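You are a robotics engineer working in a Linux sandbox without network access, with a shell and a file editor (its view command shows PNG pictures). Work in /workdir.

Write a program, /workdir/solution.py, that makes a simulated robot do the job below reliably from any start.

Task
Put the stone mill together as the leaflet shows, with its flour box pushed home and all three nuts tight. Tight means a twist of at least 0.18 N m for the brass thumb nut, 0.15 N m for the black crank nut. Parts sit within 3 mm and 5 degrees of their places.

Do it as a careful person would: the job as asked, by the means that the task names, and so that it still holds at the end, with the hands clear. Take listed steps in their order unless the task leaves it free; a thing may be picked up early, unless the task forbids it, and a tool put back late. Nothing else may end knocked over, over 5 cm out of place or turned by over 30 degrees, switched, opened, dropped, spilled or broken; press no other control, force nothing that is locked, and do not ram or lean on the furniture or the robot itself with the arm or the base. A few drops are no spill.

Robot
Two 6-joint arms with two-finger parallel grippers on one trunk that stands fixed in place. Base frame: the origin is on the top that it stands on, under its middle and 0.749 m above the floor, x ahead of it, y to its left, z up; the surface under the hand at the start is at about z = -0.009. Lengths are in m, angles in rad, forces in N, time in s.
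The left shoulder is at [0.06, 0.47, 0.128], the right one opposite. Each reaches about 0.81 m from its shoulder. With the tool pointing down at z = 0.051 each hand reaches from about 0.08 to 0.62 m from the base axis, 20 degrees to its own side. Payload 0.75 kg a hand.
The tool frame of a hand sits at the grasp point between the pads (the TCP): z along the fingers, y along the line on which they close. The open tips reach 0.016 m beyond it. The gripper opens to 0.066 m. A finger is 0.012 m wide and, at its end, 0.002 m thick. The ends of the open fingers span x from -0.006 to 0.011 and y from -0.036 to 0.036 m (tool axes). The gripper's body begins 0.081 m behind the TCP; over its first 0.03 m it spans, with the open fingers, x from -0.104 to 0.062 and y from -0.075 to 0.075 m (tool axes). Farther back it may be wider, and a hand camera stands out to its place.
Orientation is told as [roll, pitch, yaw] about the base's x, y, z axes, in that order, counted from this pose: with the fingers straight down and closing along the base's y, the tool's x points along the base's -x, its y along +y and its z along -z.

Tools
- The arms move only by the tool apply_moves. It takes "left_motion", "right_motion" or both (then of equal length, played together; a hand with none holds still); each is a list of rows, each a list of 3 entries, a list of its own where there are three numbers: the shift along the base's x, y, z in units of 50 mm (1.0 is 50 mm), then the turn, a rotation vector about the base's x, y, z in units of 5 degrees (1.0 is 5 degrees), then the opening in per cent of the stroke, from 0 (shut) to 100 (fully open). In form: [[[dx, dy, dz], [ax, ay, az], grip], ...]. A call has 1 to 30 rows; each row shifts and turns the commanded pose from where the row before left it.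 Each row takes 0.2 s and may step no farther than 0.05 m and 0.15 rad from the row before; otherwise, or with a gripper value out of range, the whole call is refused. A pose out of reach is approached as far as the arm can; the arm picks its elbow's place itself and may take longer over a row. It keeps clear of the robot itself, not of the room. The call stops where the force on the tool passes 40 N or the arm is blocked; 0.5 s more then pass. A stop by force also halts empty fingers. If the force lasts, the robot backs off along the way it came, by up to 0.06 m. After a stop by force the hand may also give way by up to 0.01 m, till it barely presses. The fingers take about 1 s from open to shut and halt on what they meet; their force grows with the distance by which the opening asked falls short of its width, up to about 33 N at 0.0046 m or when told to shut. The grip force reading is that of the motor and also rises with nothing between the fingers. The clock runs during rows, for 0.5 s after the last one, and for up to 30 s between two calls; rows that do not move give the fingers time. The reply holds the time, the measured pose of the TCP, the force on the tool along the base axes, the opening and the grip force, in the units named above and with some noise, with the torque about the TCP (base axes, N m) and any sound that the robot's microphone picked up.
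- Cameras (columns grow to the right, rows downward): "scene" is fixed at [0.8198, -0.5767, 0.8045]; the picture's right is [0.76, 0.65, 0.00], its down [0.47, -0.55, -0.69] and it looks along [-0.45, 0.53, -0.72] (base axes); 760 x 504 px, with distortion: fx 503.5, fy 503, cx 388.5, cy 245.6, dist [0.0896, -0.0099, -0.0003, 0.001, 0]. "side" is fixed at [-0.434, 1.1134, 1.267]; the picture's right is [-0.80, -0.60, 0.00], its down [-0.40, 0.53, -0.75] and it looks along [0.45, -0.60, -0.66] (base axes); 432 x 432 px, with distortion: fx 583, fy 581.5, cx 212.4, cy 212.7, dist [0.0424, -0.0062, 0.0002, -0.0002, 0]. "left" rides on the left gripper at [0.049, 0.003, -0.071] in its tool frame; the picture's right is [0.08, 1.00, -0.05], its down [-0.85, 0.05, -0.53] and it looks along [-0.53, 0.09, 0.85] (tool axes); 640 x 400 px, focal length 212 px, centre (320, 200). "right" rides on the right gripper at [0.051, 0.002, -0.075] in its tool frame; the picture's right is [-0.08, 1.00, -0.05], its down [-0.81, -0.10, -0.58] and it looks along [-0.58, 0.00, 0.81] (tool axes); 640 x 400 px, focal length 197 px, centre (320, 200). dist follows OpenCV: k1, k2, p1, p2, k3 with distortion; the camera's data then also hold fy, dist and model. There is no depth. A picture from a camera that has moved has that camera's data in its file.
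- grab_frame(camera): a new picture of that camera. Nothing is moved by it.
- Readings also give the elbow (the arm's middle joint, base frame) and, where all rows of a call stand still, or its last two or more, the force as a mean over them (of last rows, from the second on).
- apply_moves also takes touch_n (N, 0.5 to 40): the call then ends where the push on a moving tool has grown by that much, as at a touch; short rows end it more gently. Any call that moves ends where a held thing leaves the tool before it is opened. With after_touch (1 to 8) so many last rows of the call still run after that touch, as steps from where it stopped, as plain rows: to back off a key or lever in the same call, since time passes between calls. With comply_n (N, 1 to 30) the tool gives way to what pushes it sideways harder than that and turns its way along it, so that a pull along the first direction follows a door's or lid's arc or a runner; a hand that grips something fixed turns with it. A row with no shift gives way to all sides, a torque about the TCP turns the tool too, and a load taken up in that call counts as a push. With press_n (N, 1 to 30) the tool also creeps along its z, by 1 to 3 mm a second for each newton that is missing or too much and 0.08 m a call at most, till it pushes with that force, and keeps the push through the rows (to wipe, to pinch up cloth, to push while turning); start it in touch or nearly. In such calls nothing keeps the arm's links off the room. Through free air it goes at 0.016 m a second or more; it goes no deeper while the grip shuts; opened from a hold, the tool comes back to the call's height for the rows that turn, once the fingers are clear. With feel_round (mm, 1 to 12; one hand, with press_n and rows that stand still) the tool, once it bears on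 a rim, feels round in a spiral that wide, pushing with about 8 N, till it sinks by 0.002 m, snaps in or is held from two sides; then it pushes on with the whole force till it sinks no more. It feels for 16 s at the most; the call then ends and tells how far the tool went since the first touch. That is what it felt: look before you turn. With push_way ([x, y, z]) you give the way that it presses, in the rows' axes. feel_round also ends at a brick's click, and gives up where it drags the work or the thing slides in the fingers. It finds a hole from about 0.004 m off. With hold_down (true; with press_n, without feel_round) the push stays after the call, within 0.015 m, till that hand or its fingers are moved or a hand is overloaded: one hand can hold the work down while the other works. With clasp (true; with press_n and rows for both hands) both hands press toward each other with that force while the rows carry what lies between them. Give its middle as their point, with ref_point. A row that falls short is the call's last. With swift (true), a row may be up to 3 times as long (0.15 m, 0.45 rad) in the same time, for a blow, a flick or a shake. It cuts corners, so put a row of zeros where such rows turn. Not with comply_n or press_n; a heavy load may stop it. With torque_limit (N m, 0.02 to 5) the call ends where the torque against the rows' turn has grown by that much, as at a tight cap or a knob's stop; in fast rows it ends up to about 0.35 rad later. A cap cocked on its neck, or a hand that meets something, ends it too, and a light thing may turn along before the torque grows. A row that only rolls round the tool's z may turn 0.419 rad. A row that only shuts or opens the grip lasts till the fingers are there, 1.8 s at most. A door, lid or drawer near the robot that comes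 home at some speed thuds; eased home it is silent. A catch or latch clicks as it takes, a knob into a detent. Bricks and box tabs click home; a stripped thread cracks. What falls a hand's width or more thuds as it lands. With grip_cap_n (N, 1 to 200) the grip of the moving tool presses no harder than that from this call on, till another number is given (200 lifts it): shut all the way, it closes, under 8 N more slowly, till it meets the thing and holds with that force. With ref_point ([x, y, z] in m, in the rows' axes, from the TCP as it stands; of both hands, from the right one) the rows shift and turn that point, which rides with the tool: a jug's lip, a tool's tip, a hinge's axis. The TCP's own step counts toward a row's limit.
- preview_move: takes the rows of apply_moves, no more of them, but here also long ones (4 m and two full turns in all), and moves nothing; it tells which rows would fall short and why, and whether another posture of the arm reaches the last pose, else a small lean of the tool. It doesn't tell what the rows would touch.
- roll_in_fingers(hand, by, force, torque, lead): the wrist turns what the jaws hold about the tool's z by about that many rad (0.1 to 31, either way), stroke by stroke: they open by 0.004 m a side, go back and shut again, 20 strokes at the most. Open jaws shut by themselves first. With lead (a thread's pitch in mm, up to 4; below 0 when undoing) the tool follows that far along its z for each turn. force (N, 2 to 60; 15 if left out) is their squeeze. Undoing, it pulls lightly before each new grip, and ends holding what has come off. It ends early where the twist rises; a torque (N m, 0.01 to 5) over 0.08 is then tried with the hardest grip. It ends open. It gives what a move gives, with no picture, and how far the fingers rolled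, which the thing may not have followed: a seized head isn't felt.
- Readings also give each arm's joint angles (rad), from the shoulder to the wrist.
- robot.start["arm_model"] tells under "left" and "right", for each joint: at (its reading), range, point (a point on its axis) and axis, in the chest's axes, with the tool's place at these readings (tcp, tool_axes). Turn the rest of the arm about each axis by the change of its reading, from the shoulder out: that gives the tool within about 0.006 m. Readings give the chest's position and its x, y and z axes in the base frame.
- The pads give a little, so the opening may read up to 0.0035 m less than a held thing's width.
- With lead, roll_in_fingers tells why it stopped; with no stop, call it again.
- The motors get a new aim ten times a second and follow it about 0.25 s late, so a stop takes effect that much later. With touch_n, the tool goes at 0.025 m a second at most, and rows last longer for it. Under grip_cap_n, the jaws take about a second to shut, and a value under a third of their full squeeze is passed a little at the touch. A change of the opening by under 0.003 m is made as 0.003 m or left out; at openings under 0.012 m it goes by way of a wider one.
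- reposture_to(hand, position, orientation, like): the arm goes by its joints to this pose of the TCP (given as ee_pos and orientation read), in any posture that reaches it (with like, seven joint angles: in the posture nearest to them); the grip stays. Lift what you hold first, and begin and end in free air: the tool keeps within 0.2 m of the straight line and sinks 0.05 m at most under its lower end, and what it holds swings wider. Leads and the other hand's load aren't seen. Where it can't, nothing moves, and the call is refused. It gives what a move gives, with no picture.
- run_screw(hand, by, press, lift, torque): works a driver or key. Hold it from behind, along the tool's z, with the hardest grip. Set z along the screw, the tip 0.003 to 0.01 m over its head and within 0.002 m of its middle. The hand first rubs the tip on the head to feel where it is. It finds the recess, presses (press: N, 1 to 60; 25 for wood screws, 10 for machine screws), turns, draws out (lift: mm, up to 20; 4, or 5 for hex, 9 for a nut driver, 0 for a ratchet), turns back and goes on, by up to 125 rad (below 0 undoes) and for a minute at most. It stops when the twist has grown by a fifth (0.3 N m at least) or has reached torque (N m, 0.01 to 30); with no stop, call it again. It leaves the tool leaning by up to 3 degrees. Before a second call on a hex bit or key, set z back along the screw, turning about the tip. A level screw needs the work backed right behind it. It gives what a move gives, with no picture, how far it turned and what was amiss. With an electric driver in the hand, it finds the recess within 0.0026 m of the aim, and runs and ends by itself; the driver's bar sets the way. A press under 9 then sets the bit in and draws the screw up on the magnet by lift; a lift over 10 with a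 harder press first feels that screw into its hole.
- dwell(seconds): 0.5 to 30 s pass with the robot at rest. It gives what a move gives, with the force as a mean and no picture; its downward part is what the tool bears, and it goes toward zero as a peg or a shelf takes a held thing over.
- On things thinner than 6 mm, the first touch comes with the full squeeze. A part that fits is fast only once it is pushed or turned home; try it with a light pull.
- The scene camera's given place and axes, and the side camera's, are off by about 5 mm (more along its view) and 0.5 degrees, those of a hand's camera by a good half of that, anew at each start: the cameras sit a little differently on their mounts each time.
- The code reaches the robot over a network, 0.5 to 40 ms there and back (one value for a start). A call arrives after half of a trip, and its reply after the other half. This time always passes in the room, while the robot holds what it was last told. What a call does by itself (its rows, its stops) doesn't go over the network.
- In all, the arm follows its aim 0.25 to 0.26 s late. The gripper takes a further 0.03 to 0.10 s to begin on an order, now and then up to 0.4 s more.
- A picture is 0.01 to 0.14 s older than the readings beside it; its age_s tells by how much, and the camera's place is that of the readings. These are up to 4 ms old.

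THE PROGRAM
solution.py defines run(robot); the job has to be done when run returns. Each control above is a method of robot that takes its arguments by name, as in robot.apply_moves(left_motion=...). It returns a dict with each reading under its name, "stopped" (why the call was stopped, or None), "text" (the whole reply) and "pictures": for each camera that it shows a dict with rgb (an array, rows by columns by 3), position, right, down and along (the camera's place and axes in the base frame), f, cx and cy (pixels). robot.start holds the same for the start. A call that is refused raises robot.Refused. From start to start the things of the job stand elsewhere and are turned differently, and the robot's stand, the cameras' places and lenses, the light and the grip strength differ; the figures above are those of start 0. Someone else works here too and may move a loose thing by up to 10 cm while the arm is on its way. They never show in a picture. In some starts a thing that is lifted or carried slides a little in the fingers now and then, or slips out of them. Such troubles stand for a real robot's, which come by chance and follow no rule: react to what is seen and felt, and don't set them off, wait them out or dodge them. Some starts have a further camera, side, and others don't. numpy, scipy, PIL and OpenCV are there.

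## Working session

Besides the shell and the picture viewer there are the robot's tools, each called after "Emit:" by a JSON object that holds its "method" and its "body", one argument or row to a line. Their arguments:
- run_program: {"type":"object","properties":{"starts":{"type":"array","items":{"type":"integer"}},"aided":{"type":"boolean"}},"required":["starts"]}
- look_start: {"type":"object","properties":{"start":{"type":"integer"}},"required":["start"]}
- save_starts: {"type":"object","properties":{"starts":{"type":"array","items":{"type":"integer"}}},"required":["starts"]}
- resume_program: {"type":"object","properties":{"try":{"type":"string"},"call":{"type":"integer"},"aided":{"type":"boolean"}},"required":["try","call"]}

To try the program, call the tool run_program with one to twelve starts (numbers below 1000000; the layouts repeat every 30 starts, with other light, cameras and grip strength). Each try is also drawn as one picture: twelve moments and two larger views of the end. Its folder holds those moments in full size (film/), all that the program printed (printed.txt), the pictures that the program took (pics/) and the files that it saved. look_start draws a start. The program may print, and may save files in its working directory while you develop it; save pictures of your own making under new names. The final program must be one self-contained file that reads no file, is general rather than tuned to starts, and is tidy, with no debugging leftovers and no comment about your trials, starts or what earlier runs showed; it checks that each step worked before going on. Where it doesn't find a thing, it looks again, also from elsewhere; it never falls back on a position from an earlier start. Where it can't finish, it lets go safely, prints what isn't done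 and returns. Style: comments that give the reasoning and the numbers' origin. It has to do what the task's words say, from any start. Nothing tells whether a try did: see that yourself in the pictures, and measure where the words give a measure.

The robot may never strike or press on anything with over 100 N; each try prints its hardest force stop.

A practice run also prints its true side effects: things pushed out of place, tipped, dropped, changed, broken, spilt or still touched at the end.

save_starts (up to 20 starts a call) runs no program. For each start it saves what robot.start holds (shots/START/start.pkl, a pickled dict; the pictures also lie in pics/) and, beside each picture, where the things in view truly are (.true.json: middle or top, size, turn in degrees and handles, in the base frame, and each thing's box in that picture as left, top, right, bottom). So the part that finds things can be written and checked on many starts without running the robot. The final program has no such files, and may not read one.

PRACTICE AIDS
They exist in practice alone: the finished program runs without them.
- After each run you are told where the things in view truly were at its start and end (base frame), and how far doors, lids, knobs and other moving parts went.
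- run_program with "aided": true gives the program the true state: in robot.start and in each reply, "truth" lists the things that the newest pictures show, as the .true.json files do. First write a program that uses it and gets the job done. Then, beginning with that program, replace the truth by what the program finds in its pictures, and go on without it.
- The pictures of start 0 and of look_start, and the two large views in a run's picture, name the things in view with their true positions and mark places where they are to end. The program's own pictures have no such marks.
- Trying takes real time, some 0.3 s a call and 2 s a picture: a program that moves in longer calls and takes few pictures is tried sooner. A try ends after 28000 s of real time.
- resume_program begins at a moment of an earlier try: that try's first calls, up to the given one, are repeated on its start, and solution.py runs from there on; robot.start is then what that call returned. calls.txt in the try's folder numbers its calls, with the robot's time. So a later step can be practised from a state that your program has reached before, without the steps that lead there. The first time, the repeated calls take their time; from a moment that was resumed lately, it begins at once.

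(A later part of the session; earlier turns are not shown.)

```bash
cd /workdir && ls runs | tail -15 && wc -l src/*.py && grep -v "settle\|anchor\|    to \|  spot\|  hold" runs/033_start303/out.log | tail -60 | cut -c1-220
```

```text
032_start289
032_start290
032_start291
033_start301
033_start302
033_start303
033_start317
033_start322
033_start323
033_start324
033_start325
033_start326
033_start327
033_start328
033_start329
   258 src/a_geometry.py
   155 src/b_parts.py
   250 src/c_vision.py
   361 src/d_arm.py
   225 src/e_bench.py
   160 src/f_mill.py
   229 src/g_survey.py
   202 src/h_plans.py
   223 src/i_hands.py
   201 src/j_fit.py
    94 src/k_box.py
   213 src/l_nuts.py
   269 src/m_job.py
  2840 total
[625 1309s]  EASE pillar True 12 [ -0.6  55.2 113.2   0.1  -0.5 -90.1] [([-2.6, 56.6, 113.3], -60, 0), ([-1.9, -55.7, 111.2], -112, 0)]
[637 1327s]  SEEN pillar 2 0.69 [ -0.6  55.9 110.5  -0.   -0.4 -90. ] [([-2.7, 55.6, 111.2], -59, 0), ([-1.9, -55.7, 111.2], -112, 0)]
[637 1327s] STATE before bridge cpu 316 ['320736']
[637 1327s] ===== bridge
[645 1342s]  SPINDLE [-1.5  0.6 56.   0.2  0.5 -0.9] [([-2.8, 0.5, 57.4], 89, 0)]
[645 1342s] REACH bridge right cost 0.4 tilt 35 w 0 [619.   -71.    -6.32] -> [ 558.38 -106.     -6.32]
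[663 1382s] PRINT At the bridge: the bridge had to be dragged into reach.
[663 1382s] STATE before bridge cpu 332 ['320736']
[663 1382s] ===== bridge
[679 1408s] TRACKED bridge [ 558.38 -106.     -0.  ] bridge [614.   -73.    -1.59] [([0.616, -0.073, -0.001], -83.0, 0, [-0.006, 0.004])]
[687 1426s]  SPINDLE [-1.5  0.6 57.7  0.1  0.4 -1.8] [([-2.8, 0.5, 57.4], 89, 0)]
[687 1426s] REACH bridge right cost 0.2 tilt 35 w 0 [614.   -73.    -6.32] -> [ 553.38 -108.     -6.32]
[700 1462s] PRINT At the bridge: the bridge had to be dragged into reach.
[700 1462s] STATE before bridge cpu 354 ['320736']
[700 1462s] ===== bridge
[716 1485s] TRACKED bridge [ 553.38 -108.     -0.  ] bridge [ 584.   -111.     -1.59] [([0.585, -0.111, -0.001], -117.0, 0, [-0.006, 0.004])]
[724 1502s]  SPINDLE [-1.4  0.5 57.8  0.1  0.4 -2.3] [([-2.8, 0.5, 57.4], 89, 0)]
[724 1502s] REACH bridge right cost 4.1 tilt 30 w 27 [ 584.   -111.     -6.32] -> [390.65 -38.25 139.05]
[769 1594s]  EASE bridge True 24 [ -1.1  -0.5 153.8  -0.4  -0.3 179.8] [([-2.8, -0.6, 154.5], -90, 1)]
[772 1599s]  SEEN bridge 1 0.83 [ -0.8   0.4 153.8   1.6   0.9 180. ] [([-2.8, -0.6, 154.5], -90, 0)]
[772 1599s] STATE before thumb nut cpu 372 ['320736']
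[772 1599s] ===== thumb nut
[772 1599s] REACH thumb nut right cost 2.6 tilt 10 w 25 [ 212.   -147.     -6.32] -> [394.81 -91.12 148.52]
[798 1637s]  EASE thumb nut True 3 [  1.7 -57.4 170.2  -5.1  -1.1 -14.8] [([-2.9, -55.6, 172.5], -136, 0)]
[801 1641s]  SEEN thumb nut 1 0.76 [  0.6 -56.1 169.8  -2.7  -0.5 -14.8] [([-2.9, -55.6, 172.5], -136, 0)]
[801 1641s] SCREW thumb nut right arc 292.5 tilt 0 [ -0.  -56.  169.8   0.    0.    0. ]
[868 1844s]    STOP apply_moves stopped in row 30 (right hand): the torque grew by the amount asked; the commanded pose is now the measured one
[879 1859s]  PULL [0.16 0.21 0.24 0.36] [([-2.9, -55.6, 165.1], 160, 0)] []
[881 1862s]  SCREWED 6.333333333333334
[889 1876s]  SEEN thumb nut 2 0.68 [  0.3 -56.  163.8  -0.5  -1.9   0.3] [([-2.9, -55.6, 165.1], 160, 0)]
[889 1876s] STATE before thumb nut cpu 380 ['320736']
[889 1876s] ===== thumb nut
[889 1876s] REACH thumb nut left cost 2.9 tilt 20 w 25 [324.   317.    -6.32] -> [386.49  14.62 148.52]
[922 1937s]  EASE thumb nut True 12 [  0.   55.9 171.1  -0.3  -0.1   0. ] [([-2.9, -55.6, 165.1], 160, 0), ([-2.6, 56.6, 172.5], -76, 2)]
[925 1940s]  SEEN thumb nut 1 0.91 [ -0.3  55.8 170.1   0.3   0.1  -0.1] [([-2.9, -55.6, 165.1], 160, 0), ([-2.7, 55.6, 172.5], -76, 0)]
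[925 1940s] SCREW thumb nut left arc 127.5 tilt 30 [ -0.   56.  170.1   0.    0.    0. ]
[1058 2207s]  PULL [0.14 0.29 0.22 0.29 0.21 0.11 0.07 0.01 0.21 0.25 0.38] [([-2.9, -55.6, 165.1], 160, 0), ([-2.6, 56.6, 165.1], 157, 0)] []
[1060 2210s]  SCREWED 6.479166666666668
[1068 2222s]  SEEN thumb nut 2 0.76 [ -0.1  56.1 163.7   0.3   0.9   0.3] [([-2.9, -55.6, 165.1], 160, 0), ([-2.6, 56.6, 165.1], 157, 0)]
[1070 2229s] SCREW thumb nut right arc 300.0 tilt 0 [ -0.  -56.  163.8   0.    0.    0. ]
[1080 2243s]  PULL [0.35] [([-2.9, -55.6, 165.1], 158, 0), ([-2.6, 56.6, 165.1], 157, 0)] []
[1082 2246s]  SCREWED 0.020833333333333332
[1090 2259s]  SEEN thumb nut 2 0.73 [  0.2 -56.  163.7  -0.9  -1.1   0.5] [([-2.9, -55.6, 165.1], 158, 0), ([-2.6, 56.6, 165.1], 157, 0)]
[1090 2259s] STATE before crank cpu 394 ['320736']
[1090 2259s] ===== crank
[1097 2273s]  SPINDLE [-1.4  0.5 57.1  0.2  0.5 -1.6] [([-2.8, 0.5, 57.4], 89, 0)]
[1097 2273s] REACH crank right cost 2.8 tilt 20 w 21 [ 329.13 -229.57   -6.32] -> [390.39 -38.31 169.36]
[1126 2328s]  EASE crank True 6 [ -1.8  -0.1 187.   -0.4   1.5 -91.5] [([-3.8, -39.7, 186.2], -91, 1)]
[1129 2332s]  SEEN crank 1 0.79 [ -0.7  -0.4 188.1   0.6   7.7 -91.6] [([-4.1, -42.8, 178.8], -91, 6)]
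[1137 2349s]  SEEN crank 2 0.57 [ -1.8  -2.  187.3   0.2   5.9 -90.5] [([-4.1, -42.8, 178.8], -91, 6)]
[1137 2349s] STATE before crank nut cpu 412 ['320736']
[1137 2349s] ===== crank nut
[1137 2349s] REACH crank nut right cost 2.9 tilt -20 w 24 [ 263.   -253.     -6.32] -> [390.65 -38.25 180.72]
[1194 2428s]  EASE crank nut False 33 [  1.3  -1.3 217.2   0.2   1.6 -89.7] [([-2.3, -7.0, 197.8], -83, 35)]
[1195 2430s] PRINT At the crank nut: the crank nut doesn't go on.
[1195 2430s] STATE before crank nut cpu 427 ['320736']
[1195 2430s] ===== crank nut
[1195 2430s] PRINT Stopped, since there is no place for the crank nut. Not done: crank nut.
[1195 2430s] PRINT The right hand couldn't be taken clear.
[1195 2430s] cpu 424.831262769
```

```bash
cd /workdir && cat src/j_fit.py src/m_job.py
```

```text
# ======================================================================================
# Fitting the parts that are lowered into place
# ======================================================================================

SAG = 6 * DEG  # of the crank on the spindle's square, till its nut holds it


class Fitter(Hands):
    """Heights here are those of a part's foot in the mill's frame, in mm."""

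    def top_gate(self, seat):
        """The height of the highest thing that the part has to get over."""
        threaded = any(body.name == "spindle" for body in self.mill) and not any(seat.place[:2])
        return SPINDLE_TIP if threaded else seat.gates[0]

    def over_seat(self, seat, goal, height):
        """The part's pose at a height over its goal. Till the bridge is on the studs, the
        spindle leans in its bush, and what goes over it has to follow."""
        pose = shift(z=(height - seat.place[2]) * self.scale * MM) @ goal
        if seat.gates[0] > STUD_TIP and (seat.name != "bridge" or height > STUD_TIP + 6):
            spindle = self.named("spindle")
            pose[:2, 3] = spindle.to_world([0, 0, min(height, SPINDLE_TIP) - FOOT])[:2]
            if seat.name in ("runner", "crank"):
                pose = pose @ turn(2, wrap(heading(spindle.pose) - heading(pose), np.pi / 2))
        return pose

    def height(self, arm):
        return self.place_of(arm.load.pose)[2]

    def astray(self, arm, seat, goal):
        """How far the held part's foot is beside its way down, in mm."""
        wanted = self.over_seat(seat, goal, self.height(arm))
        return norm((arm.load.pose - wanted)[:2, 3]) / MM

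    def is_down(self, arm, seat, goal, catches):
        """Whether the held part can be let go. A nut stays on its thread only if it is within
        2.5 mm of it; what is measured alike time after time may be the measure's own error."""
        if not seat.screwed:
            return self.height(arm) < seat.rest + 3
        return (self.height(arm) < seat.rest - 0.3 + 0.6 * catches
                and self.astray(arm, seat, goal) < 2.5 + 0.2 * catches
                and lean(arm.load.pose) < 6 * DEG)

    def ease_down(self, arm, seat, goal):
        """Lower the held part to its rest; False if it sticks for good. The fits have about
        0.5 mm of play, the arm errs by as much and the hold gives way at about 8 N. So the part
        goes down wriggling, in steps that press with 5 N at most where it catches on a gate;
        there it is lifted clear and comes down a little aside. A nut feels round twice as wide,
        since it sinks by only 1.5 mm where it finds the thread and falls off where it doesn't."""
        def tool(height):
            return shift(*aside) @ self.over_seat(seat, goal, height) @ inverse(arm.held.pose)

        aside, catches = np.zeros(2), 0
        end, wide = (seat.rest - 2, 2) if seat.screwed else (seat.rest, 1)
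        # Parts that go on pins, studs or a square also twist by about their play, in degrees.
        twist = {"bed": 1, "runner": 2, "crank": 2, "casing": 0.4, "bridge": 0.4}.get(seat.name, 0)
        while catches < 10 and self.astray(arm, seat, goal) < 8:
            before = self.height(arm)
            ahead = [before - gate - 3 for gate in [*seat.gates, end] if gate < before + 4]
            free = min(ahead, default=0) > 5
            step = min(*ahead, 12) if free else 4 + 0.3 * catches
            arm.wriggle(tool(max(before - step, end - 3 / wide)), arm.held.pose[:3, 3],
                        0.0006 if free else 0.001 * wide, twist * (1 + catches / 3) * DEG,
                        6 if free else 12 * wide)
            caught = before - self.height(arm) < 1
            if self.height(arm) < (seat.rest + 2.5 if caught else end + 0.5):
                self.sight(arm)
                if self.is_down(arm, seat, goal, catches):
                    return True
                caught |= seat.screwed
            if caught:
                past_gates = self.height(arm) < min(seat.gates[-1] - 3, end + 10)
                if catches and past_gates and not seat.screwed:
                    return True  # only the hand keeps it from sliding home
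                catches += 1
                aside = 0.0004 * wide * catches ** 0.65 * turn(2, 2.4 * catches)[:2, 0]  # a spiral
                arm.move(tool(self.height(arm) + 4), 0.02, touching=True)
                self.sight(arm)
            elif free:
                aside = np.zeros(2)
        return False

    def inspect(self, point, arm=None):
        """Close pictures of a point on the mill, by the hand that is there unless one is named."""
        arm = arm or min(self.arms, key=lambda arm: norm(arm.pose[:3, 3] - point))
        views = self.look_at(arm, point)
        for view in views:
            self.anchor(view)
        return views

    def check_mill(self, views, carried=()):
        """The last two parts lie loose on the mill: where they should show, they have to."""
        for seat, part in list(self.seated.items())[:-3:-1]:
            if seat.gates and not seat.screwed:
                fit = fit_pose(views, [part], [0.001, 0.001, 0.002, 0.03, 0.03, 0.05],
                               [*carried, *self.others(part)], (4, 2.5, 1.5, 0.8))
                if fit.count > 40 and fit.support < 0.25:
                    raise Moved(self.count_out(seat), "has left its seat")

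    def measure_spindle(self, arm):
        """Find how it leans and how its squares are turned."""
        spindle = self.named("spindle")
        views, others = self.inspect(spindle.to_world([0, 0, 100]), arm), self.others(spindle)
        fits = [fit_pose(views, [spindle.at(spindle.pose @ turn(2, yaw * DEG))],
                         [0.0002, 0.0002, 0.001, 0.03, 0.03, 0.1], others, (6, 4, 2.5, 1.5, 0.8))
                for yaw in (0, -15, 15, -30, 30, 45)]
        spindle.pose = max(fits, key=lambda fit: fit.support + 0.02 * (fit is fits[0])).pose
        self.check_mill(views)

    def put_on(self, arm, seat, goal):
        """Lower the held part from over its seat and let it go there."""
        def tool(height):
            return self.over_seat(seat, goal, height) @ inverse(arm.held.pose)

        arm.move(tool(seat.gates[0] + 12), 0.05)
        self.sight(arm)
        arm.settle(tool(seat.gates[0] + 4), 0.001 if seat.screwed else 0.004, 0.03)
        return self.leave_in(arm, seat, goal)

    def leave_in(self, arm, seat, goal):
        """Ease the held part down and let it go. One that sticks is let go only where it is
        threaded on, so that it can't fall off; else it is lifted away."""
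        down = self.ease_down(arm, seat, goal)
        threaded = self.height(arm) <= seat.gates[0] - 6 and self.astray(arm, seat, goal) <= 6
        if not down and (seat.screwed or not threaded):
            self.shunned.append((arm, arm.joints))
            clear = self.over_seat(seat, goal, self.top_gate(seat) + 20)
            arm.move(clear @ inverse(arm.held.pose), 0.04, touching=True)
            raise Trouble(f"the {seat.name} doesn't go on")
        part = self.let_go(arm)
        self.check_seat(arm, part, seat)
        return part

    def measure_among(self, part, poses, views):
        """Fit a part that lies near one of the poses, most likely the first; give the support."""
        fits = [fit_pose(views, [part.at(pose)], [0.001, 0.001, 0.003, 0.05, 0.05, 0.05],
                         self.others(part), (4, 2.5, 1.5, 0.8)) for pose in poses]
        fit = max(fits, key=lambda fit: fit.support * fit.count / (fit.count + 10)
                  + 0.05 * (fit is fits[0]))
        part.pose = fit.pose
        return fit.support * (fit.count > 30)

    def rests(self, part, seat):
        """Within the task's 3 mm and 5 degrees; a nut comes straight only as it is turned."""
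        x, y, z = self.place_of(part.pose) - [*seat.place[:2], seat.rest]
        return (np.hypot(x, y) < 3.5 and abs(z) < 2.5 + seat.screwed
                and lean(part.pose) < (10 if seat.name == "crank" or seat.screwed else 4) * DEG)

    def nearest_goal(self, part, seat):
        return most_like(part.pose, alike(seat.name, self.in_mill(seat.place, seat.yaw)))

    def by_seat(self, part, seat):
        """Whether a part of the seat's kind is in it or over it."""
        x, y, z = self.place_of(part.pose) - seat.place
        return part.name == seat.name and np.hypot(x, y) < 25 and z > -10

    def seen_by_seat(self, part, seat):
        """Look closely for a part in its seat or caught above it, and measure it."""
        goal = self.nearest_goal(part, seat)
        home = self.over_seat(seat, goal, seat.rest)
        poses = [home @ turn(1, SAG * (seat.name == "crank")), part.pose]
        poses += [self.over_seat(seat, goal, z) for z in np.arange(seat.rest, seat.gates[0] + 3, 5)]
        poses += [shift(z=0.006) @ home @ turn(0, tilt * DEG) for tilt in (-7, 7)]
        views = self.inspect(self.base.to_world([*seat.place[:2], seat.rest + 20]))
        return self.measure_among(part, poses, views) > 0.41

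    def check_seat(self, arm, part, seat):
        """Measure a part that has just been let go: at a glance, else from close by."""
        home = self.over_seat(seat, self.nearest_goal(part, seat), seat.rest)
        poses = [home @ turn(1, SAG * (seat.name == "crank")), part.pose]
        if not (self.rests(part, seat) and self.measure_among(part, poses, [self.sight(arm)]) > 0.5
                and self.rests(part, seat)):
            part.pose = poses[1]
            if not self.seen_by_seat(part, seat):
                raise Moved(part)

    def see_home(self, part, seat):
        """Take hold again of a part that has stayed up, till it lies in its seat."""
        for _ in range(4):
            goal = self.nearest_goal(part, seat)
            if self.rests(part, seat):
                if seat.name not in ("hopper", *TURNING) and not seat.screwed:
                    part.pose = goal  # its seat leaves it less play than the pictures err by
                return self.count_in(part, seat)
            plan = self.plan(part, goal[None], 0.01 * UP)
            if plan.arm is None:  # too cocked to be taken along its axis; the pads will right it
                part.pose = shift(*part.middle - part.at(goal).middle) @ goal
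                plan = self.plan(part, goal[None], 0.01 * UP)
            if plan.arm is None:
                raise Moved(part, "is stuck above its seat")
            arm = plan.arm
            self.grip(part, plan, measured=True)
            self.shunned.append((arm, arm.joints))
            self.sight(arm)
            lifted = self.over_seat(seat, goal, self.height(arm) + 4) @ inverse(arm.held.pose)
            arm.move(lifted, 0.02, touching=True)
            self.sight(arm)
            part = self.leave_in(arm, seat, goal)
        raise Trouble(f"the {seat.name} is stuck above its seat")


# ======================================================================================
# The job
# ======================================================================================

AWKWARD = 5    # the cost from which it pays to look for a way by a place on the table
PATIENCE = 12  # mishaps in one step, after which the job is given up
MISHAPS = Trouble, ValueError  # the latter ends a fit or a plan that has nothing to go by


class Job(Screwer):
    """The leaflet's steps in their order. A step that goes wrong is begun again."""

    def __init__(self, robot):
        super().__init__(robot)
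        self.lost = None     # after the first look round: the parts that have to be looked for
        self.carried = None  # the plan for the part that is on the way to its seat

    def get_bearings(self):
        """Find the leaflet's stand and the base, calibrate, then find the loose parts."""
        views, self.unseen = [], TALLEST
        for arm in self.arms:
            for swing in (1.0, 1.8, 0.2):  # folded up like this, the arms pass over everything
                self.travel(arm, PARKED + np.eye(6)[0] * swing * arm.mirror)
                views.append(self.look(arm))
            self.park(arm)
        fixed = self.fixed_views()
        self.loose = self.fit_leaflet(views + fixed, self.leaflet_places(views + fixed), (12, 8, 6))
        for base in self.find_base(fixed)[:2] or self.find_base(views)[:2]:
            if views := self.calibrate(base):
                break
        else:
            raise Stuck("the mill's base is nowhere to be seen")
        rough = [leaflet.pose for leaflet in self.loose] or self.leaflet_places(views)
        self.loose = self.fit_leaflet(views, rough, (10, 6, 4, 2)) or self.loose
        names = ["block"] + [seat.name for seat in SEATS if seat.name != "spindle"]
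        missing = self.take_stock(names, views)
        if "block" in missing:
            missing.append("spindle")
        else:
            self.loose.append(self.spindle_in_block())
        self.lost = [laid_down(name, self.scale) for name in missing]

    def spindle_in_block(self):
        pose = self.named("block").pose @ shift(z=4 * self.scale * MM)
        return Body("spindle", SHAPES["spindle"], pose, self.scale)

    def goals(self, name):
        """The poses to which the next part of that name is carried, and the way it comes by."""
        seat = next(seat for seat in self.todo if seat.name == name)
        if name == "box":
            return self.box_pose(BOX_OUT)[None], -0.075 * self.base.pose[:3, 0]
        rise = (self.top_gate(seat) - seat.place[2]) * self.scale * MM + HOVER
        goals = alike(name, self.in_mill(seat.place, seat.yaw))
        if name in ("runner", "crank") and seat is self.todo[0]:
            # They go on as the spindle's square stands; near the diagonal, either way will do.
            goals = np.array([self.over_seat(seat, goal @ turn(2, bias), seat.place[2])
                              for goal in goals for bias in (-15 * DEG, 15 * DEG)])
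        return goals, rise * UP

    def movable(self):
        """The loose parts that can be set down elsewhere; the spindle doesn't stand by itself."""
        return [part for part in self.loose
                if part.name in HOLDS and (part.name != "spindle" or toppled(part))]

    def shift_aside(self, part, dearest=np.inf, shy_of=()):
        """Move a part to a free and handy place, if there is a plan that costs less than that."""
        plan = self.plan_by_table(part, *self.goals(part.name), shy_of)
        if plan.cost < dearest:
            self.take(part, plan)
            self.set_down(plan.arm, plan.goal)
        return plan.cost < dearest

    def make_room(self, part):
        """No hand gets at the part: shift a close neighbour, or else drag the part itself."""
        for other in sorted(self.movable(), key=lambda other: gap_to([other], part)):
            if (other is not part and gap_to([other], part) < 0.07
                    and self.shift_aside(other, shy_of=[part])):
                return
        plan = self.plan_drag(part)
        if plan.arm is None:
            raise Stuck(f"no hand can get at the {part.name}")
        self.drag(part, plan)

    def in_the_way(self, part):
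        """Whether a part lies in the box's lane, or where the growing mill would shut it in."""
        in_lane = gap_to([self.lane()], part) < 0
        if in_lane or gap_to(self.mill, part) > 0.08:
            return in_lane
        earlier = itertools.takewhile(lambda seat: seat.name != part.name, SEATS)
        built = [Body(seat.name, SHAPES[seat.name], self.in_mill(seat.place, seat.yaw), self.scale)
                 for seat in earlier]
        holds, widths, extra = grasps(part)
        now, later = (min(np.min(extra + self.effort(arm, part.pose @ holds, widths + TAKE_SPARE,
                                                     self.lift_way(part), [part], others))
                          for arm in self.arms) for others in ([], built))
        return later > now + 2

    def fetch(self, name):
        """Take up a part in a hold that suits its seat, by way of the table if need be."""
        self.carried, unmeasured = None, name in ("runner", "bridge", "crank")
        for _ in range(7):
            plan, part = min(((self.plan(part, *self.goals(name)), part) for part in self.loose
                              if part.name == name), key=lambda found: found[0].cost)
            if unmeasured:
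                self.measure_spindle(plan.arm)
                unmeasured = False
            elif (plan.cost > AWKWARD and part in self.movable()
                  and self.shift_aside(part, plan.cost - 0.5)):
                continue
            elif plan.arm is None:
                self.make_room(part)
            else:
                self.carried = plan
                return self.take(part, plan)
        raise Stuck(f"no hand can bring the {name} to its seat")

    def put_box_in(self):
        """Clear the box's lane and the mill's surroundings first, while the mill is still low."""
        if not self.entered(self.named("box")):
            for part in self.movable():
                if part.name != "box" and self.in_the_way(part):
                    self.shift_aside(part)
            self.fetch("box")
            self.slide_in(self.carried.arm)
        self.push_home(self.named("box"))

    def bring_over(self, seat):
        """Carry the held part over its seat. If it has turned in the fingers, the arm needs
        another way to hold it there."""
        def turned():
            return norm(step_between(inverse(plan.grasp), arm.held.pose)[3:]) > 8 * DEG

        plan, arm = self.carried, self.carried.arm
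        goals, way = self.goals(seat.name)
        for _ in range(3):
            if turned():
                plan.grasp = inverse(arm.held.pose)
                costs = self.effort(arm, goals @ plan.grasp, plan.width + DROP_SPARE, way, [])
                plan.goal = goals[costs.argmin()]
                if not np.isfinite(costs.min()):
                    self.carried = None
                    raise Trouble(f"the {seat.name} has turned too far in the fingers")
            above = shift(z=HOVER) @ self.over_seat(seat, plan.goal, self.top_gate(seat))
            self.travel(arm, arm.solve(above @ inverse(arm.held.pose)))
            self.check_mill([self.sight(arm)], [arm.load])
            if not turned():
                break

    def put_in(self, seat):
        """After a mishap, the part may be at its seat or in a hand already."""
        part = next((part for part in self.loose if self.by_seat(part, seat)), None)
        if part is None:
            if not any(arm.held for arm in self.arms):
                self.fetch(seat.name)
            self.bring_over(seat)
            part = self.put_on(self.carried.arm, seat, self.carried.goal)
        self.see_home(part, seat)

    def look_for(self, part, seat):
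        """Find a lost part: by its seat if it was over that, the spindle in its block, else
        on the table."""
        last = part.middle * [1, 1, 0]
        if (self.entered(part) and self.seen_in_base(part) if part.name == "box"
                else self.by_seat(part, seat) and self.seen_by_seat(part, seat)):
            return self.loose.append(part)
        if part.name == "spindle":
            part, arm = self.spindle_in_block(), self.nearest(self.named("block").middle)
            self.loose.append(part)  # for the arm to keep clear of
            try:
                views = self.look_at(arm, part.middle, 1)
            finally:
                self.loose.remove(part)
            if self.spot(part, views, 0.015):
                return self.loose.append(part)
        self.track_down(part.name, last)

    def miss(self, part):
        """Note that a part isn't where it was; the spindle may have gone with its block."""
        with_block = part.name == "spindle" and part in self.loose
        for body in [self.named("block"), part] if with_block else [part]:
            self.lost.append(body)
            if body in self.loose:
                self.loose.remove(body)
                self.mirages.append(body.middle)

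    def recover(self, seat):
        """Get back to knowing where everything is, and to empty hands but for the spindle."""
        for arm in self.arms:
            if arm.held and not (arm.held.name == seat.name == "spindle" and self.carried):
                self.put_away(arm)
        while self.lost:
            self.unseen = TALLEST if self.lost[0].name == "block" else 0.03
            self.look_for(self.lost[0], seat)
            self.lost.pop(0)
        self.unseen = 0.0

    def put_away(self, arm):
        """Set a held part down at the handiest free place, the spindle in its block. If the hold
        doesn't allow that, it is lowered to the table as it hangs."""
        part = arm.load
        hanging = laid_down(part.name, part.scale, make_pose(part.pose[:3, :3], np.zeros(3)))
        choices = [self.free_places(part, model) for model in ways_to_set_down(part) + [hanging]]
        if part.name == "spindle":
            choices.insert(0, [self.spindle_in_block().pose])
        for places in choices:
            places = np.reshape([alike(part.name, place) for place in places], (-1, 4, 4))
            tools = places @ inverse(arm.held.pose)
            costs = self.strain(arm, tools, 0.05 * UP) + 5 * norm(tools[:, :3, 3] - arm.pose[:3, 3])
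            few = np.argsort(costs)[:300]
            costs = self.effort(arm, tools[few], arm.opening + DROP_SPARE, 0.05 * UP, [])
            if np.isfinite(costs).any():
                return self.set_down(arm, places[few[costs.argmin()]])
        raise Stuck(f"there is no place for the {part.name}")

    def do_step(self, seat):
        if self.lost is None:
            self.get_bearings()
        self.recover(seat)
        if seat.name == "box":
            self.put_box_in()
        elif seat not in self.seated:
            self.put_in(seat)
        if seat.screwed:
            self.tighten_in_turn(seat)
        elif seat.name == "crank":
            self.bring_crank_round()

    def withdraw(self):
        """Set down what is held and take both hands clear, the upper one first."""
        for arm in sorted(self.arms, key=lambda arm: -arm.pose[2, 3]):
            for _ in range(3):
                with contextlib.suppress(Stuck, self.robot.Refused, *MISHAPS):
                    if arm.held:
                        self.put_away(arm)
                    self.park(arm)
                    break
            else:
                print(f"The {arm.side} hand couldn't be taken clear.")

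    def work(self):
        failures = collections.Counter()
        try:
            while self.todo:
                seat = self.todo[0]
                try:
                    self.do_step(seat)
                    self.todo.remove(seat)
                    self.shunned = []
                except MISHAPS as trouble:
                    print(f"At the {seat.name}: {trouble}.")
                    if isinstance(trouble, Moved):
                        self.miss(trouble.part)
                    failures[seat] += 1
                    if failures[seat] > 2:  # the same way again would only fail again
                        self.shunned += [(arm, arm.joints) for arm in self.arms]
                    if failures[seat] == PATIENCE:
                        raise Stuck(f"the {seat.name} has failed {PATIENCE} times") from trouble
            print("The mill is put together.")
        except (Stuck, self.robot.Refused) as reason:
            left = ", ".join(seat.name for seat in self.todo)
            print(f"Stopped, since {reason}. Not done: {left}.")
        finally:
            self.withdraw()


def run(robot):
    Job(robot).work()
```

```bash
cd /workdir && cat src/i_hands.py src/l_nuts.py
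```

```text
# ======================================================================================
# Taking, carrying and setting down
# ======================================================================================

class Hands(Planner):
    """Parts may be moved by someone else and may slip, so each is looked at just before it is
    taken, and again in the fingers."""

    def turned_to_holes(self, stone, views, others):
        """A stone is speckled all over, but its two small holes are evenly dark."""
        angles = np.arange(0, 360, 3) * DEG
        radius = abs(stone.shape.holes[1].middle[1])
        spots = np.c_[outline(disc(1.8, 0, radius), 8), np.full(8, stone.shape.high[2] - 0.5)]
        points = stone.to_world(apply(turn(2, angles), spots)).reshape(-1, 3)
        darkness = 0
        for view in views:
            bright = view.sample(view.project(points)).mean(1).reshape(-1, 8)
            bright = bright.mean(1) + bright.std(1)
            shown = view.shows(points, others).reshape(-1, 8).all(1)
            darkness += (shown * (1 - bright / np.median(bright))).reshape(2, -1).sum(0)
        return stone.at(stone.pose @ turn(2, angles[np.argmax(darkness)]))

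    def spot(self, part, views, reach):
        """Measure a part from close by, within reach of where it should be; None if it isn't
        there. A part that lies flat on the table is kept level."""
        others, guesses = self.others(part), [part.pose]
        yaws = (np.arange(0, 90, 15) * DEG if part.name == "spindle" and lean(part.pose) < 0.5
                else np.linspace(-8, 8, 5) * reach)
        found = search(views, part, spun(part, yaws), reach, others=others)
        guesses += [pose for _, pose in found[:4]]
        if part.name in STONES:  # their speckles mislead that search
            guesses += [*shift(*combinations(*[np.linspace(-0.5, 0.5, 5) * reach] * 2)) @ part.pose]
        flat = abs(np.sin(2 * lean(part.pose))) < 0.05 and part.pose[2, 3] < self.table + 0.03
        tilt = 0.003 if flat and part.name != "spindle" else 0.03
        leeway = [0.005, 0.005, 0.002, tilt, tilt, 0.1]
        fits = [fit_pose(views, [part.at(guess)], leeway, others) for guess in guesses]
        fit = max(fits, key=lambda fit: fit.support + 0.02 * (fit is fits[0]))
        if part.name in STONES and reach > 0.005:
            fit = fit_pose(views, [self.turned_to_holes(part.at(fit.pose), views, others)], leeway,
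                           others, (2, 1.3, 0.8))
        if fit.support > (0.4 if reach > 0.005 else 0.25):
            part.pose = fit.pose
            return fit

    def look_at(self, arm, point, count=2):
        """Close pictures of a point, from well apart."""
        self.park(self.other(arm))
        joints, distance, dip, bearing, _ = self.lookouts(arm, point, (0.13, 0.15, 0.18, 0.23),
                                                          (20, 35, 50, 70), range(-90, 91, 30), 10)
        views, costs = [], 15 * distance + np.abs(dip - 35 * DEG)
        for _ in range(count):
            chosen = self.go_to_best(arm, joints, costs + 0.3 * norm(joints - arm.joints))
            costs = costs + 2 * np.cos(bearing - bearing[chosen]) ** 2
            views.append(self.look(arm))
        return views

    def tell_way_up(self, part, views):
        """Measure a part that may have toppled, or may lean on something; False if it isn't
        there. Each edge that a guess foretells speaks for it if it is seen, and else against it."""
        def weigh(pose):
            seen = count = 0
            for view in views:
                part.pose = pose
                edges = len(view.edges(part, self.others(part))[0])
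                seen += edges * (self.spot(part, [view], 0.004) or Fit(pose)).support
                count += edges
            return seen - 0.33 * count, seen / (count + 20), pose

        def lying(middle, turns, reach):
            poses = [shift(*middle[:2], self.table) @ laid_down(part.name, part.scale, axes).pose
                     for axes in make_pose(turns[:, :3, :3], np.zeros(3))]
            return [pose for _, pose in search(views, part, poses, reach, 0.002, self.others(part))]

        def propped(pose):
            for step in (14 * DEG, 7 * DEG, 3.5 * DEG):
                x, y, z = combinations(*[[0, -step, step]] * 3)
                turns = turn(0, x) @ turn(1, y) @ turn(2, z) @ pose
                pose = lying(part.at(pose).middle, turns, 0.008)[0]
            return pose

        def around(axes):
            level = abs(axes[2, 2]) > 0.99
            yaws = np.radians(range(0, 360 // LOOKS[part.name] ** level - 9, 10))
            return lying(part.middle, turn(2, yaws) @ axes, max(part.radius / 2, 0.015))

        guesses = [around(model.pose) for model in ways_to_lie(part.name, part.scale)]
        halfway = [around(turn(1, tilt * DEG)) for tilt in (45, 135) if LOOKS[part.name] == 24]
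        found = [weigh(pose) for poses in guesses for pose in poses[:6]]
        if max(found, key=lambda item: item[0])[1] < 0.55:
            found += [weigh(propped(pose)) for poses in guesses + halfway for pose in poses[:2]]
        _, support, part.pose = max(found, key=lambda item: item[0])
        return support > 0.45

    def track_down(self, name, last):
        """Search the table in widening circles round the place where a part was last, and in the
        end all over again, in case it was moved meanwhile. The likeliest patches get a close
        look, unless the part is plain to see and can't topple."""
        def doubt(part):
            return 0.04 * sum(norm(place - part.middle) < 0.02 for place in self.mirages)

        def confirmed(part):
            arm = self.nearest(part.middle)
            return self.tell_way_up(part, self.look_at(arm, part.middle, 3))

        first, tried = [], []
        for radius, least, views in ((0.15, 0.06, first), (0.35, 0.02, first), (2, 0.004, first),
                                     (2, 0.004, [])):
            self.survey(views, 2.5, least, last, radius)
            layers = self.carve(views)
            found = [(score - doubt(part), patch, part) for model in ways_to_lie(name, self.scale)
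                     for score, patch, part
                     in self.guesses(model, layers, views, slice(6), last, radius + 0.05)]
            for score, patch, part in sorted(found, key=lambda item: -item[0] - item[1])[:6]:
                known = any(norm((part.middle - place)[:2]) < 0.025 for place in tried)
                if known or score + patch < 0.8:
                    continue
                self.loose.append(part)
                tried.append(part.middle)
                with contextlib.suppress(Trouble):  # a place that can't be looked at is left out
                    if (score > LIKELY + 0.04 and name not in TOPPLED) or confirmed(part):
                        return
                self.loose.remove(part)
        raise Stuck(f"the {name} is nowhere to be seen")

    def reach_for(self, part, plan, opening, measured=False):
        """Come down on a part, looking twice on the way: at the part, or at the mill if the
        part has just been measured there."""
        arm, expected = plan.arm, part.pose
        self.park(self.other(arm))
        arm.local = np.eye(4)
        self.travel(arm, arm.solve(shift(*self.lift_way(part)) @ part.pose @ plan.grasp), opening)
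        for reach, height in ((0.015, 0.022), (0.003, 0.016)):
            if measured:
                self.sight(arm)
            elif not self.spot(part, [self.look(arm)], reach):
                raise Moved(part)
            part.pose = most_like(expected, alike(part.name, part.pose))
            # The plan's room for fingers and joints covers no more than 15 mm or 0.2 rad.
            if norm(step_between(expected, part.pose) / ([0.015] * 3 + [0.2] * 3)) > 1:
                raise Trouble(f"the {part.name} lies otherwise than planned")
            arm.settle(shift(z=height) @ part.pose @ plan.grasp, 0.002 if reach > 0.005 else 0.0012)
        arm.settle(shift(z=0.003) @ part.pose @ plan.grasp, 0.002, 0.03)
        arm.settle(part.pose @ plan.grasp, 0.0012, 0.02)

    def drag(self, part, plan):
        """Draw a part over the table; it has to be found anew afterward."""
        arm = plan.arm
        self.reach_for(part, plan, 0)
        way = plan.goal[:3, 3] - part.pose[:3, 3]
        arm.move(shift(*way[:2], -0.001) @ arm.pose, 0.03, touching=True)
        arm.move(shift(z=0.04) @ arm.pose, 0.05)
        part.pose = plan.goal
        raise Moved(part, "had to be dragged into reach")

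    def grip(self, part, plan, measured=False):
        """Shut the fingers on a part; the opening tells whether they have got it."""
        arm = plan.arm
        self.reach_for(part, plan, plan.width + TAKE_SPARE, measured)
        arm.set_opening(0)
        amiss = abs(arm.opening + PAD_GIVE - plan.width)
        if amiss > 0.003 + 0.03 * plan.width or arm.opening < PAD_GIVE:
            arm.set_opening(plan.width + TAKE_SPARE)
            raise Moved(part)
        # The pads have pushed the part into their middle and square to themselves.
        slip = step_between(np.eye(4), inverse(arm.pose) @ part.pose @ plan.grasp)
        self.loose.remove(part)
        arm.held = part.at(nudged(np.eye(4), slip * [1, 0, 1, 0, 1, 0]) @ inverse(plan.grasp))

    def take(self, part, plan):
        arm = plan.arm
        self.grip(part, plan)
        arm.move(shift(*self.lift_way(part)) @ arm.pose, 0.06)
        self.check_hold(arm, self.look(arm))

    def check_hold(self, arm, view):
        """Measure how the part lies between the pads: it can slide and turn in their plane. The
        greater a slip and the fewer the edges in sight, the more clearly it has to show."""
        held, to_tool = arm.held, arm.mount @ inverse(view.pose)
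        own = View(view.picture, arm.mount, [view.blockers[0].at(np.eye(4))]
                   + [body.at(to_tool @ body.pose) for body in self.mill])
        points, along = own.edges(held, gap=3)
        if len(points) < 22:
            return Fit(held.pose)
        x, z, tilt = combinations(np.arange(-5, 6), np.arange(-8, 9), np.arange(-45, 46, 1.5))
        slips = shift(x * MM + PAD[0], 0, z * MM + PAD[2]) @ turn(1, tilt * DEG) @ shift(*-PAD)
        scores = np.hstack([own.move_scores(points, along, few)
                            for few in np.array_split(slips, 20)])
        size = norm(np.c_[x, z, tilt])
        fits = [fit_pose([own], [held.at(slips[np.argmax(scores - doubt * size)] @ held.pose)],
                         [0.002, 0.0005, 0.001, 0.02, 0.025, 0.02], pivot=PAD)
                for doubt in (1, 0.005, 0.001)]
        fit = max(fits, key=lambda fit: fit.support - fits.index(fit) * (0.02 + 1 / len(points)))
        held.pose = fit.pose
        return fit

    def sight(self, arm):
        """One picture shows both the mill and the held part."""
        view = self.look(arm)
        carried = [arm.load] if arm.held else []
        correction = self.anchor(view, carried)
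        if correction is not None:
            arm.local = correction @ arm.local
        if arm.held:
            self.check_hold(arm, view)
        return view

    def let_go(self, arm, way=0.04 * UP):
        """Open the fingers a little and draw them up; the part counts as loose again."""
        part = arm.load
        arm.set_opening(arm.opening + PAD_GIVE + DROP_SPARE)
        arm.held = None
        self.loose.append(part)
        arm.move(shift(*way) @ arm.pose, 0.06)
        return part

    def set_down(self, arm, goal):
        self.travel(arm, arm.solve(shift(z=0.04) @ goal @ inverse(arm.held.pose)))
        self.check_hold(arm, self.look(arm))
        for height, speed in ((0.007, 0.05), (0, 0.015)):
            arm.move(shift(z=height) @ goal @ inverse(arm.held.pose), speed, touching=not height)
        self.let_go(arm).pose = goal


# ======================================================================================
# Running the nuts down and tightening them
# ======================================================================================

NUT_TURNS = 6.0        # from a thread's tip to the seat: 7.5 mm of M8, or 5 mm of M5
STEPS = 48             # of a stroke in a full turn: each is 0.13 rad, so it fits in a row
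LIGHT_GRIP = 12        # N; the pads then slip on a seated nut at about 0.2 N m
FULL_GRIP = 200        # N; this lifts the cap on the grip
TIGHT = 0.3            # N m; the task's 0.18 and 0.15, and room for the reading's error
ENOUGH = 0.22          # N m; will do where the pads keep slipping even in the hardest grip
RUNNING = 0.1          # N m; a nut that isn't seated yet reads less than this
NUT_SPARE = 0.012      # the opening beyond a nut's width, on the way back
CAGE_SPARE = 0.005     # the same for the fingers round the crank's handle
CAGE_PLAY = 1.5 * DEG  # what that leaves the crank to either side
CAGE_GIVE = 5 * DEG    # of the arm that holds the crank, under the last pull on the nut


class Screwer(Drawer):
    """The whole hand goes round a nut, not just the wrist's roll. So the tool may lean where an
    upright one would be out of reach or in the other hand's way."""

    def arc(self, arm, nut, hold, opening, other):
        """The cost and the tool poses of the best stroke that turns a nut clockwise: a long
        one, with room for the fingers also when the nut has gone down by 7 mm."""
        tools = nut.pose @ turn(2, -np.arange(2 * STEPS) * 2 * np.pi / STEPS) @ hold
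        costs = self.effort(arm, shift(z=-0.007) @ tools, opening + 0.008, 0.01 * UP,
                            [nut, self.named("bridge")], other)
        jerks = np.abs(np.diff(arm.solve(tools), axis=0)).max(1) > 0.4
        best = np.inf, tools[:0]
        for first, count in itertools.product(range(STEPS), range(6, STEPS - 6)):
            run = slice(first, first + count)
            cost = costs[run].max() + 40 / count
            if cost < best[0] and not jerks[run][:-1].any():
                best = cost, tools[run]
        return best

    def best_stroke(self, nut, arms, other=()):
        """The cost, the tool poses and the arm, of all leans of the tool and all these arms."""
        hold, = HOLDS[nut.name]
        poses = (shift(*np.multiply(hold.point, self.scale * MM))
                 @ turn(1, np.pi + np.radians(range(-60, 61, 10))) @ shift(*-PAD))
        opening = hold.width * self.scale * MM + NUT_SPARE
        strokes = [(*self.arc(arm, nut, pose, opening, other), arm)
                   for arm in arms for pose in poses]
        return min(strokes, key=lambda stroke: stroke[0])

    def cages(self, level):
        """Plans to lead the crank by its handle to a level pose, the cheapest first."""
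        crank, plans = self.named("crank"), []
        holds, (width, *_), _ = grasps(crank, BY_HANDLE)
        way = level @ turn(2, np.linspace(heading(inverse(level) @ crank.pose), 0, 6))
        tools = shift(z=-0.003) @ way[:, None] @ holds
        for arm in self.arms:
            costs = self.effort(arm, tools, width + TAKE_SPARE, 0.03 * UP, [crank]).max(0)
            smooth = np.abs(np.diff(arm.solve(tools), axis=0)).max((0, 2)) < 0.6
            plans += [Plan(costs[k], arm, holds[k], width, level)
                      for k in np.flatnonzero(np.isfinite(costs) & smooth)]
        return sorted(plans, key=lambda plan: plan.cost)

    def plan_cage(self, nut, level):
        """A plan for the hand at the handle, which leans outward to leave the nut free, and a
        stroke for the other hand. Of the plans that lean alike only the cheapest is weighed."""
        options = {}
        for cage in self.cages(level):
            outward = round(np.degrees(np.arcsin(-cage.grasp[0, 2])), -1)
            kind = cage.arm, outward, cage.grasp[2, 0] > 0
            if outward >= 30 and kind not in options:
                # The helper counts as 12 mm nearer: the robot keeps its two hands apart.
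                tool = shift(z=-0.003) @ level @ shift(-0.012) @ cage.grasp
                near = cage.arm.bodies(tool, cage.width + CAGE_SPARE)
                cost, *stroke = self.best_stroke(nut, [self.other(cage.arm)], near)
                options[kind] = cost + cage.cost / 3, cage, stroke
        return min(options.values(), key=lambda option: option[0],
                   default=(np.inf, None, (None, None)))

    def crank_error(self, plan):
        """Bring the open fingers up to the handle; give how far the crank is turned from where
        the leaflet shows it."""
        arm, crank = plan.arm, self.named("crank")
        self.park(self.other(arm))
        self.travel(arm, arm.solve(crank.pose @ plan.grasp @ shift(z=-0.035)), plan.width + 0.03)
        self.spot(crank, [self.sight(arm)], 0.01)
        return heading(inverse(plan.goal) @ crank.pose)

    def cage(self, plan, start, end):
        """Put the fingers loosely round the handle: it can't go round, but it can come level.
        Then lead it from the one error to the other."""
        arm = plan.arm
        tools = (shift(z=-0.003) @ plan.goal @ turn(2, np.linspace(start, end, 6)) @ plan.grasp
                 @ shift(z=0.003))
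        arm.settle(tools[0], 0.0015, 0.03)
        arm.set_opening(plan.width + CAGE_SPARE)
        arm.trace(tools, touching=True)
        self.named("crank").pose = plan.goal

    def open_cage(self, plan):
        plan.arm.set_opening(plan.width + 0.03)
        plan.arm.move(plan.arm.pose @ shift(z=-0.035), 0.04)

    def point_crank(self, plan, allowed):
        """Turn the crank till it is seen to point as the leaflet shows, within that angle."""
        for _ in range(4):
            error = self.crank_error(plan)
            if abs(error) < allowed:
                return
            self.cage(plan, error, -np.sign(error) * CAGE_PLAY)
            self.open_cage(plan)

    def bring_crank_round(self):
        """A crank that had to go on askew is turned before its nut balances on the spindle."""
        crank, level = self.named("crank"), self.in_mill(CRANK_SEAT.place, CRANK_SEAT.yaw)
        if abs(heading(inverse(level) @ crank.pose)) > 8 * DEG:
            for plan in self.cages(level)[:1]:
                with contextlib.suppress(Trouble):  # there is another chance as the nut is turned
                    self.point_crank(plan, 5 * DEG)

    def twist(self, arm):
        """The torque on a nut. Of all joints the wrist's roll has the least friction (0.04 N m),
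        and it feels the share that lies along the tool."""
        along = arm.told_pose[:3, 2]
        return np.dot(arm.reply[arm.side + "_ft_torque"], along) / along[2] - 0.04

    def pull_tight(self, arm, tools):
        """Turn on in steps of 4 degrees till the twist is TIGHT; give the highest one felt.
        A leaning tool reads it less steadily, so there two readings in a row have to agree."""
        tools = [tool for a, b in zip(tools[:12], tools[1:])
                 for tool in (nudged(a, step_between(a, b) / 2), b)]
        twists, peak, span = [0.0], 0.0, 1 + (lean(tools[0]) < 155 * DEG)
        for tool in tools:
            arm.trace([tool], touching=True)
            twists.append(self.twist(arm))
            peak = max(peak, np.mean(twists[-span:]))
            if peak > TIGHT or (len(twists) > 7 and peak < RUNNING):
                break
        return peak

    def screw(self, arm, tools, nut, seat):
        """Run a nut down with a light grip, stroke by stroke, and pull it tight with a hard one.
        Gives the turns that it took; None if it didn't come tight."""
        opening = HOLDS[nut.name][0].width * self.scale * MM + NUT_SPARE
        way = max((nut.pose - self.in_mill(seat.place))[2, 3], 0)
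        # A nut that is most of the way down already is tried for tightness at once.
        needed, next_try = (NUT_TURNS, NUT_TURNS + 0.2) if way > 0.0035 else (2.0, 0.0)
        self.travel(arm, arm.solve(shift(z=0.025) @ tools[0]), opening)
        self.sight(arm)
        turns, peaks, tight = 0.0, [], False
        while not tight and turns < needed + 4 and np.sum(np.greater(peaks, RUNNING)) < 5:
            stroke = shift(z=-way * min(turns / needed, 1)) @ tools
            arm.settle(stroke[0], 0.0012)
            if turns < next_try:
                arm.set_opening(0, grip_cap_n=LIGHT_GRIP)
                # Far from the seat, a rise of the twist is only the joints' friction.
                limit = RUNNING if turns > needed - 2 else 0.5
                if not arm.trace(stroke[1:], touching=True, torque_limit=limit):
                    next_try = turns
            else:
                arm.set_opening(0, grip_cap_n=FULL_GRIP)
                peaks.append(self.pull_tight(arm, stroke))
                tight = peaks[-1] > TIGHT or (len(peaks) > 1 and min(peaks[-2:]) > ENOUGH)
                next_try = turns + 0.5 * (peaks[-1] < RUNNING)
            arm.set_opening(opening, grip_cap_n=FULL_GRIP)
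            reached = np.argmin(norm(arm.solve(stroke) - arm.joints))
            turns += max(reached, 1) / STEPS
            if not tight:
                arm.trace(stroke[reached::-1])
                arm.restate_aim()
        arm.move(shift(z=0.03) @ arm.pose, 0.05)
        nut.pose = shift(z=-way) @ nut.pose
        return turns if tight else None

    def tighten(self, seat):
        """Make a nut tight and see that it is down; give the turns that it took."""
        nut = self.seated[seat]
        nut.pose = self.over_seat(seat, self.in_mill(seat.place), self.place_of(nut.pose)[2])
        if seat.name == "crank nut":  # the spindle turns freely, so the crank has to be held
            for yaw in CRANK_SEAT.yaw, heading(inverse(self.base.pose) @ self.named("crank").pose):
                cost, cage, (tools, arm) = self.plan_cage(nut, self.in_mill(CRANK_SEAT.place, yaw))
                if np.isfinite(cost):
                    break
        else:
            (cost, tools, arm), cage = self.best_stroke(nut, self.arms), None
        if not np.isfinite(cost):
            raise Stuck(f"the {seat.name} can't be reached for turning")
        if cage:
            self.cage(cage, self.crank_error(cage), CAGE_PLAY + CAGE_GIVE)
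        else:
            self.park(self.other(arm))
        try:
            turns = self.screw(arm, tools, nut, seat)
        finally:
            if cage:
                self.open_cage(cage)
        views = self.inspect(nut.middle, arm)
        support = self.measure_among(nut, shift(z=np.array([0, 0.003, 0.006])) @ nut.pose, views)
        if support < 0.35 and not turns:
            raise Moved(self.count_out(seat), "has come off")
        if not turns or self.place_of(nut.pose)[2] > seat.place[2] + 2.5:
            raise Trouble(f"the {seat.name} isn't tight")
        if cage:
            self.point_crank(cage, 2 * DEG)
        return turns

    def tighten_in_turn(self, seat):
        """Either thumb nut may press the bridge down and so loosen the other one. They are
        tightened in turn till one is found to be tight still."""
        self.tighten(seat)
        before = SEATS[SEATS.index(seat) - 1]
        if before.name == seat.name:
            for other in (before, seat, before):
                if self.tighten(other) < 0.6:
                    break
```

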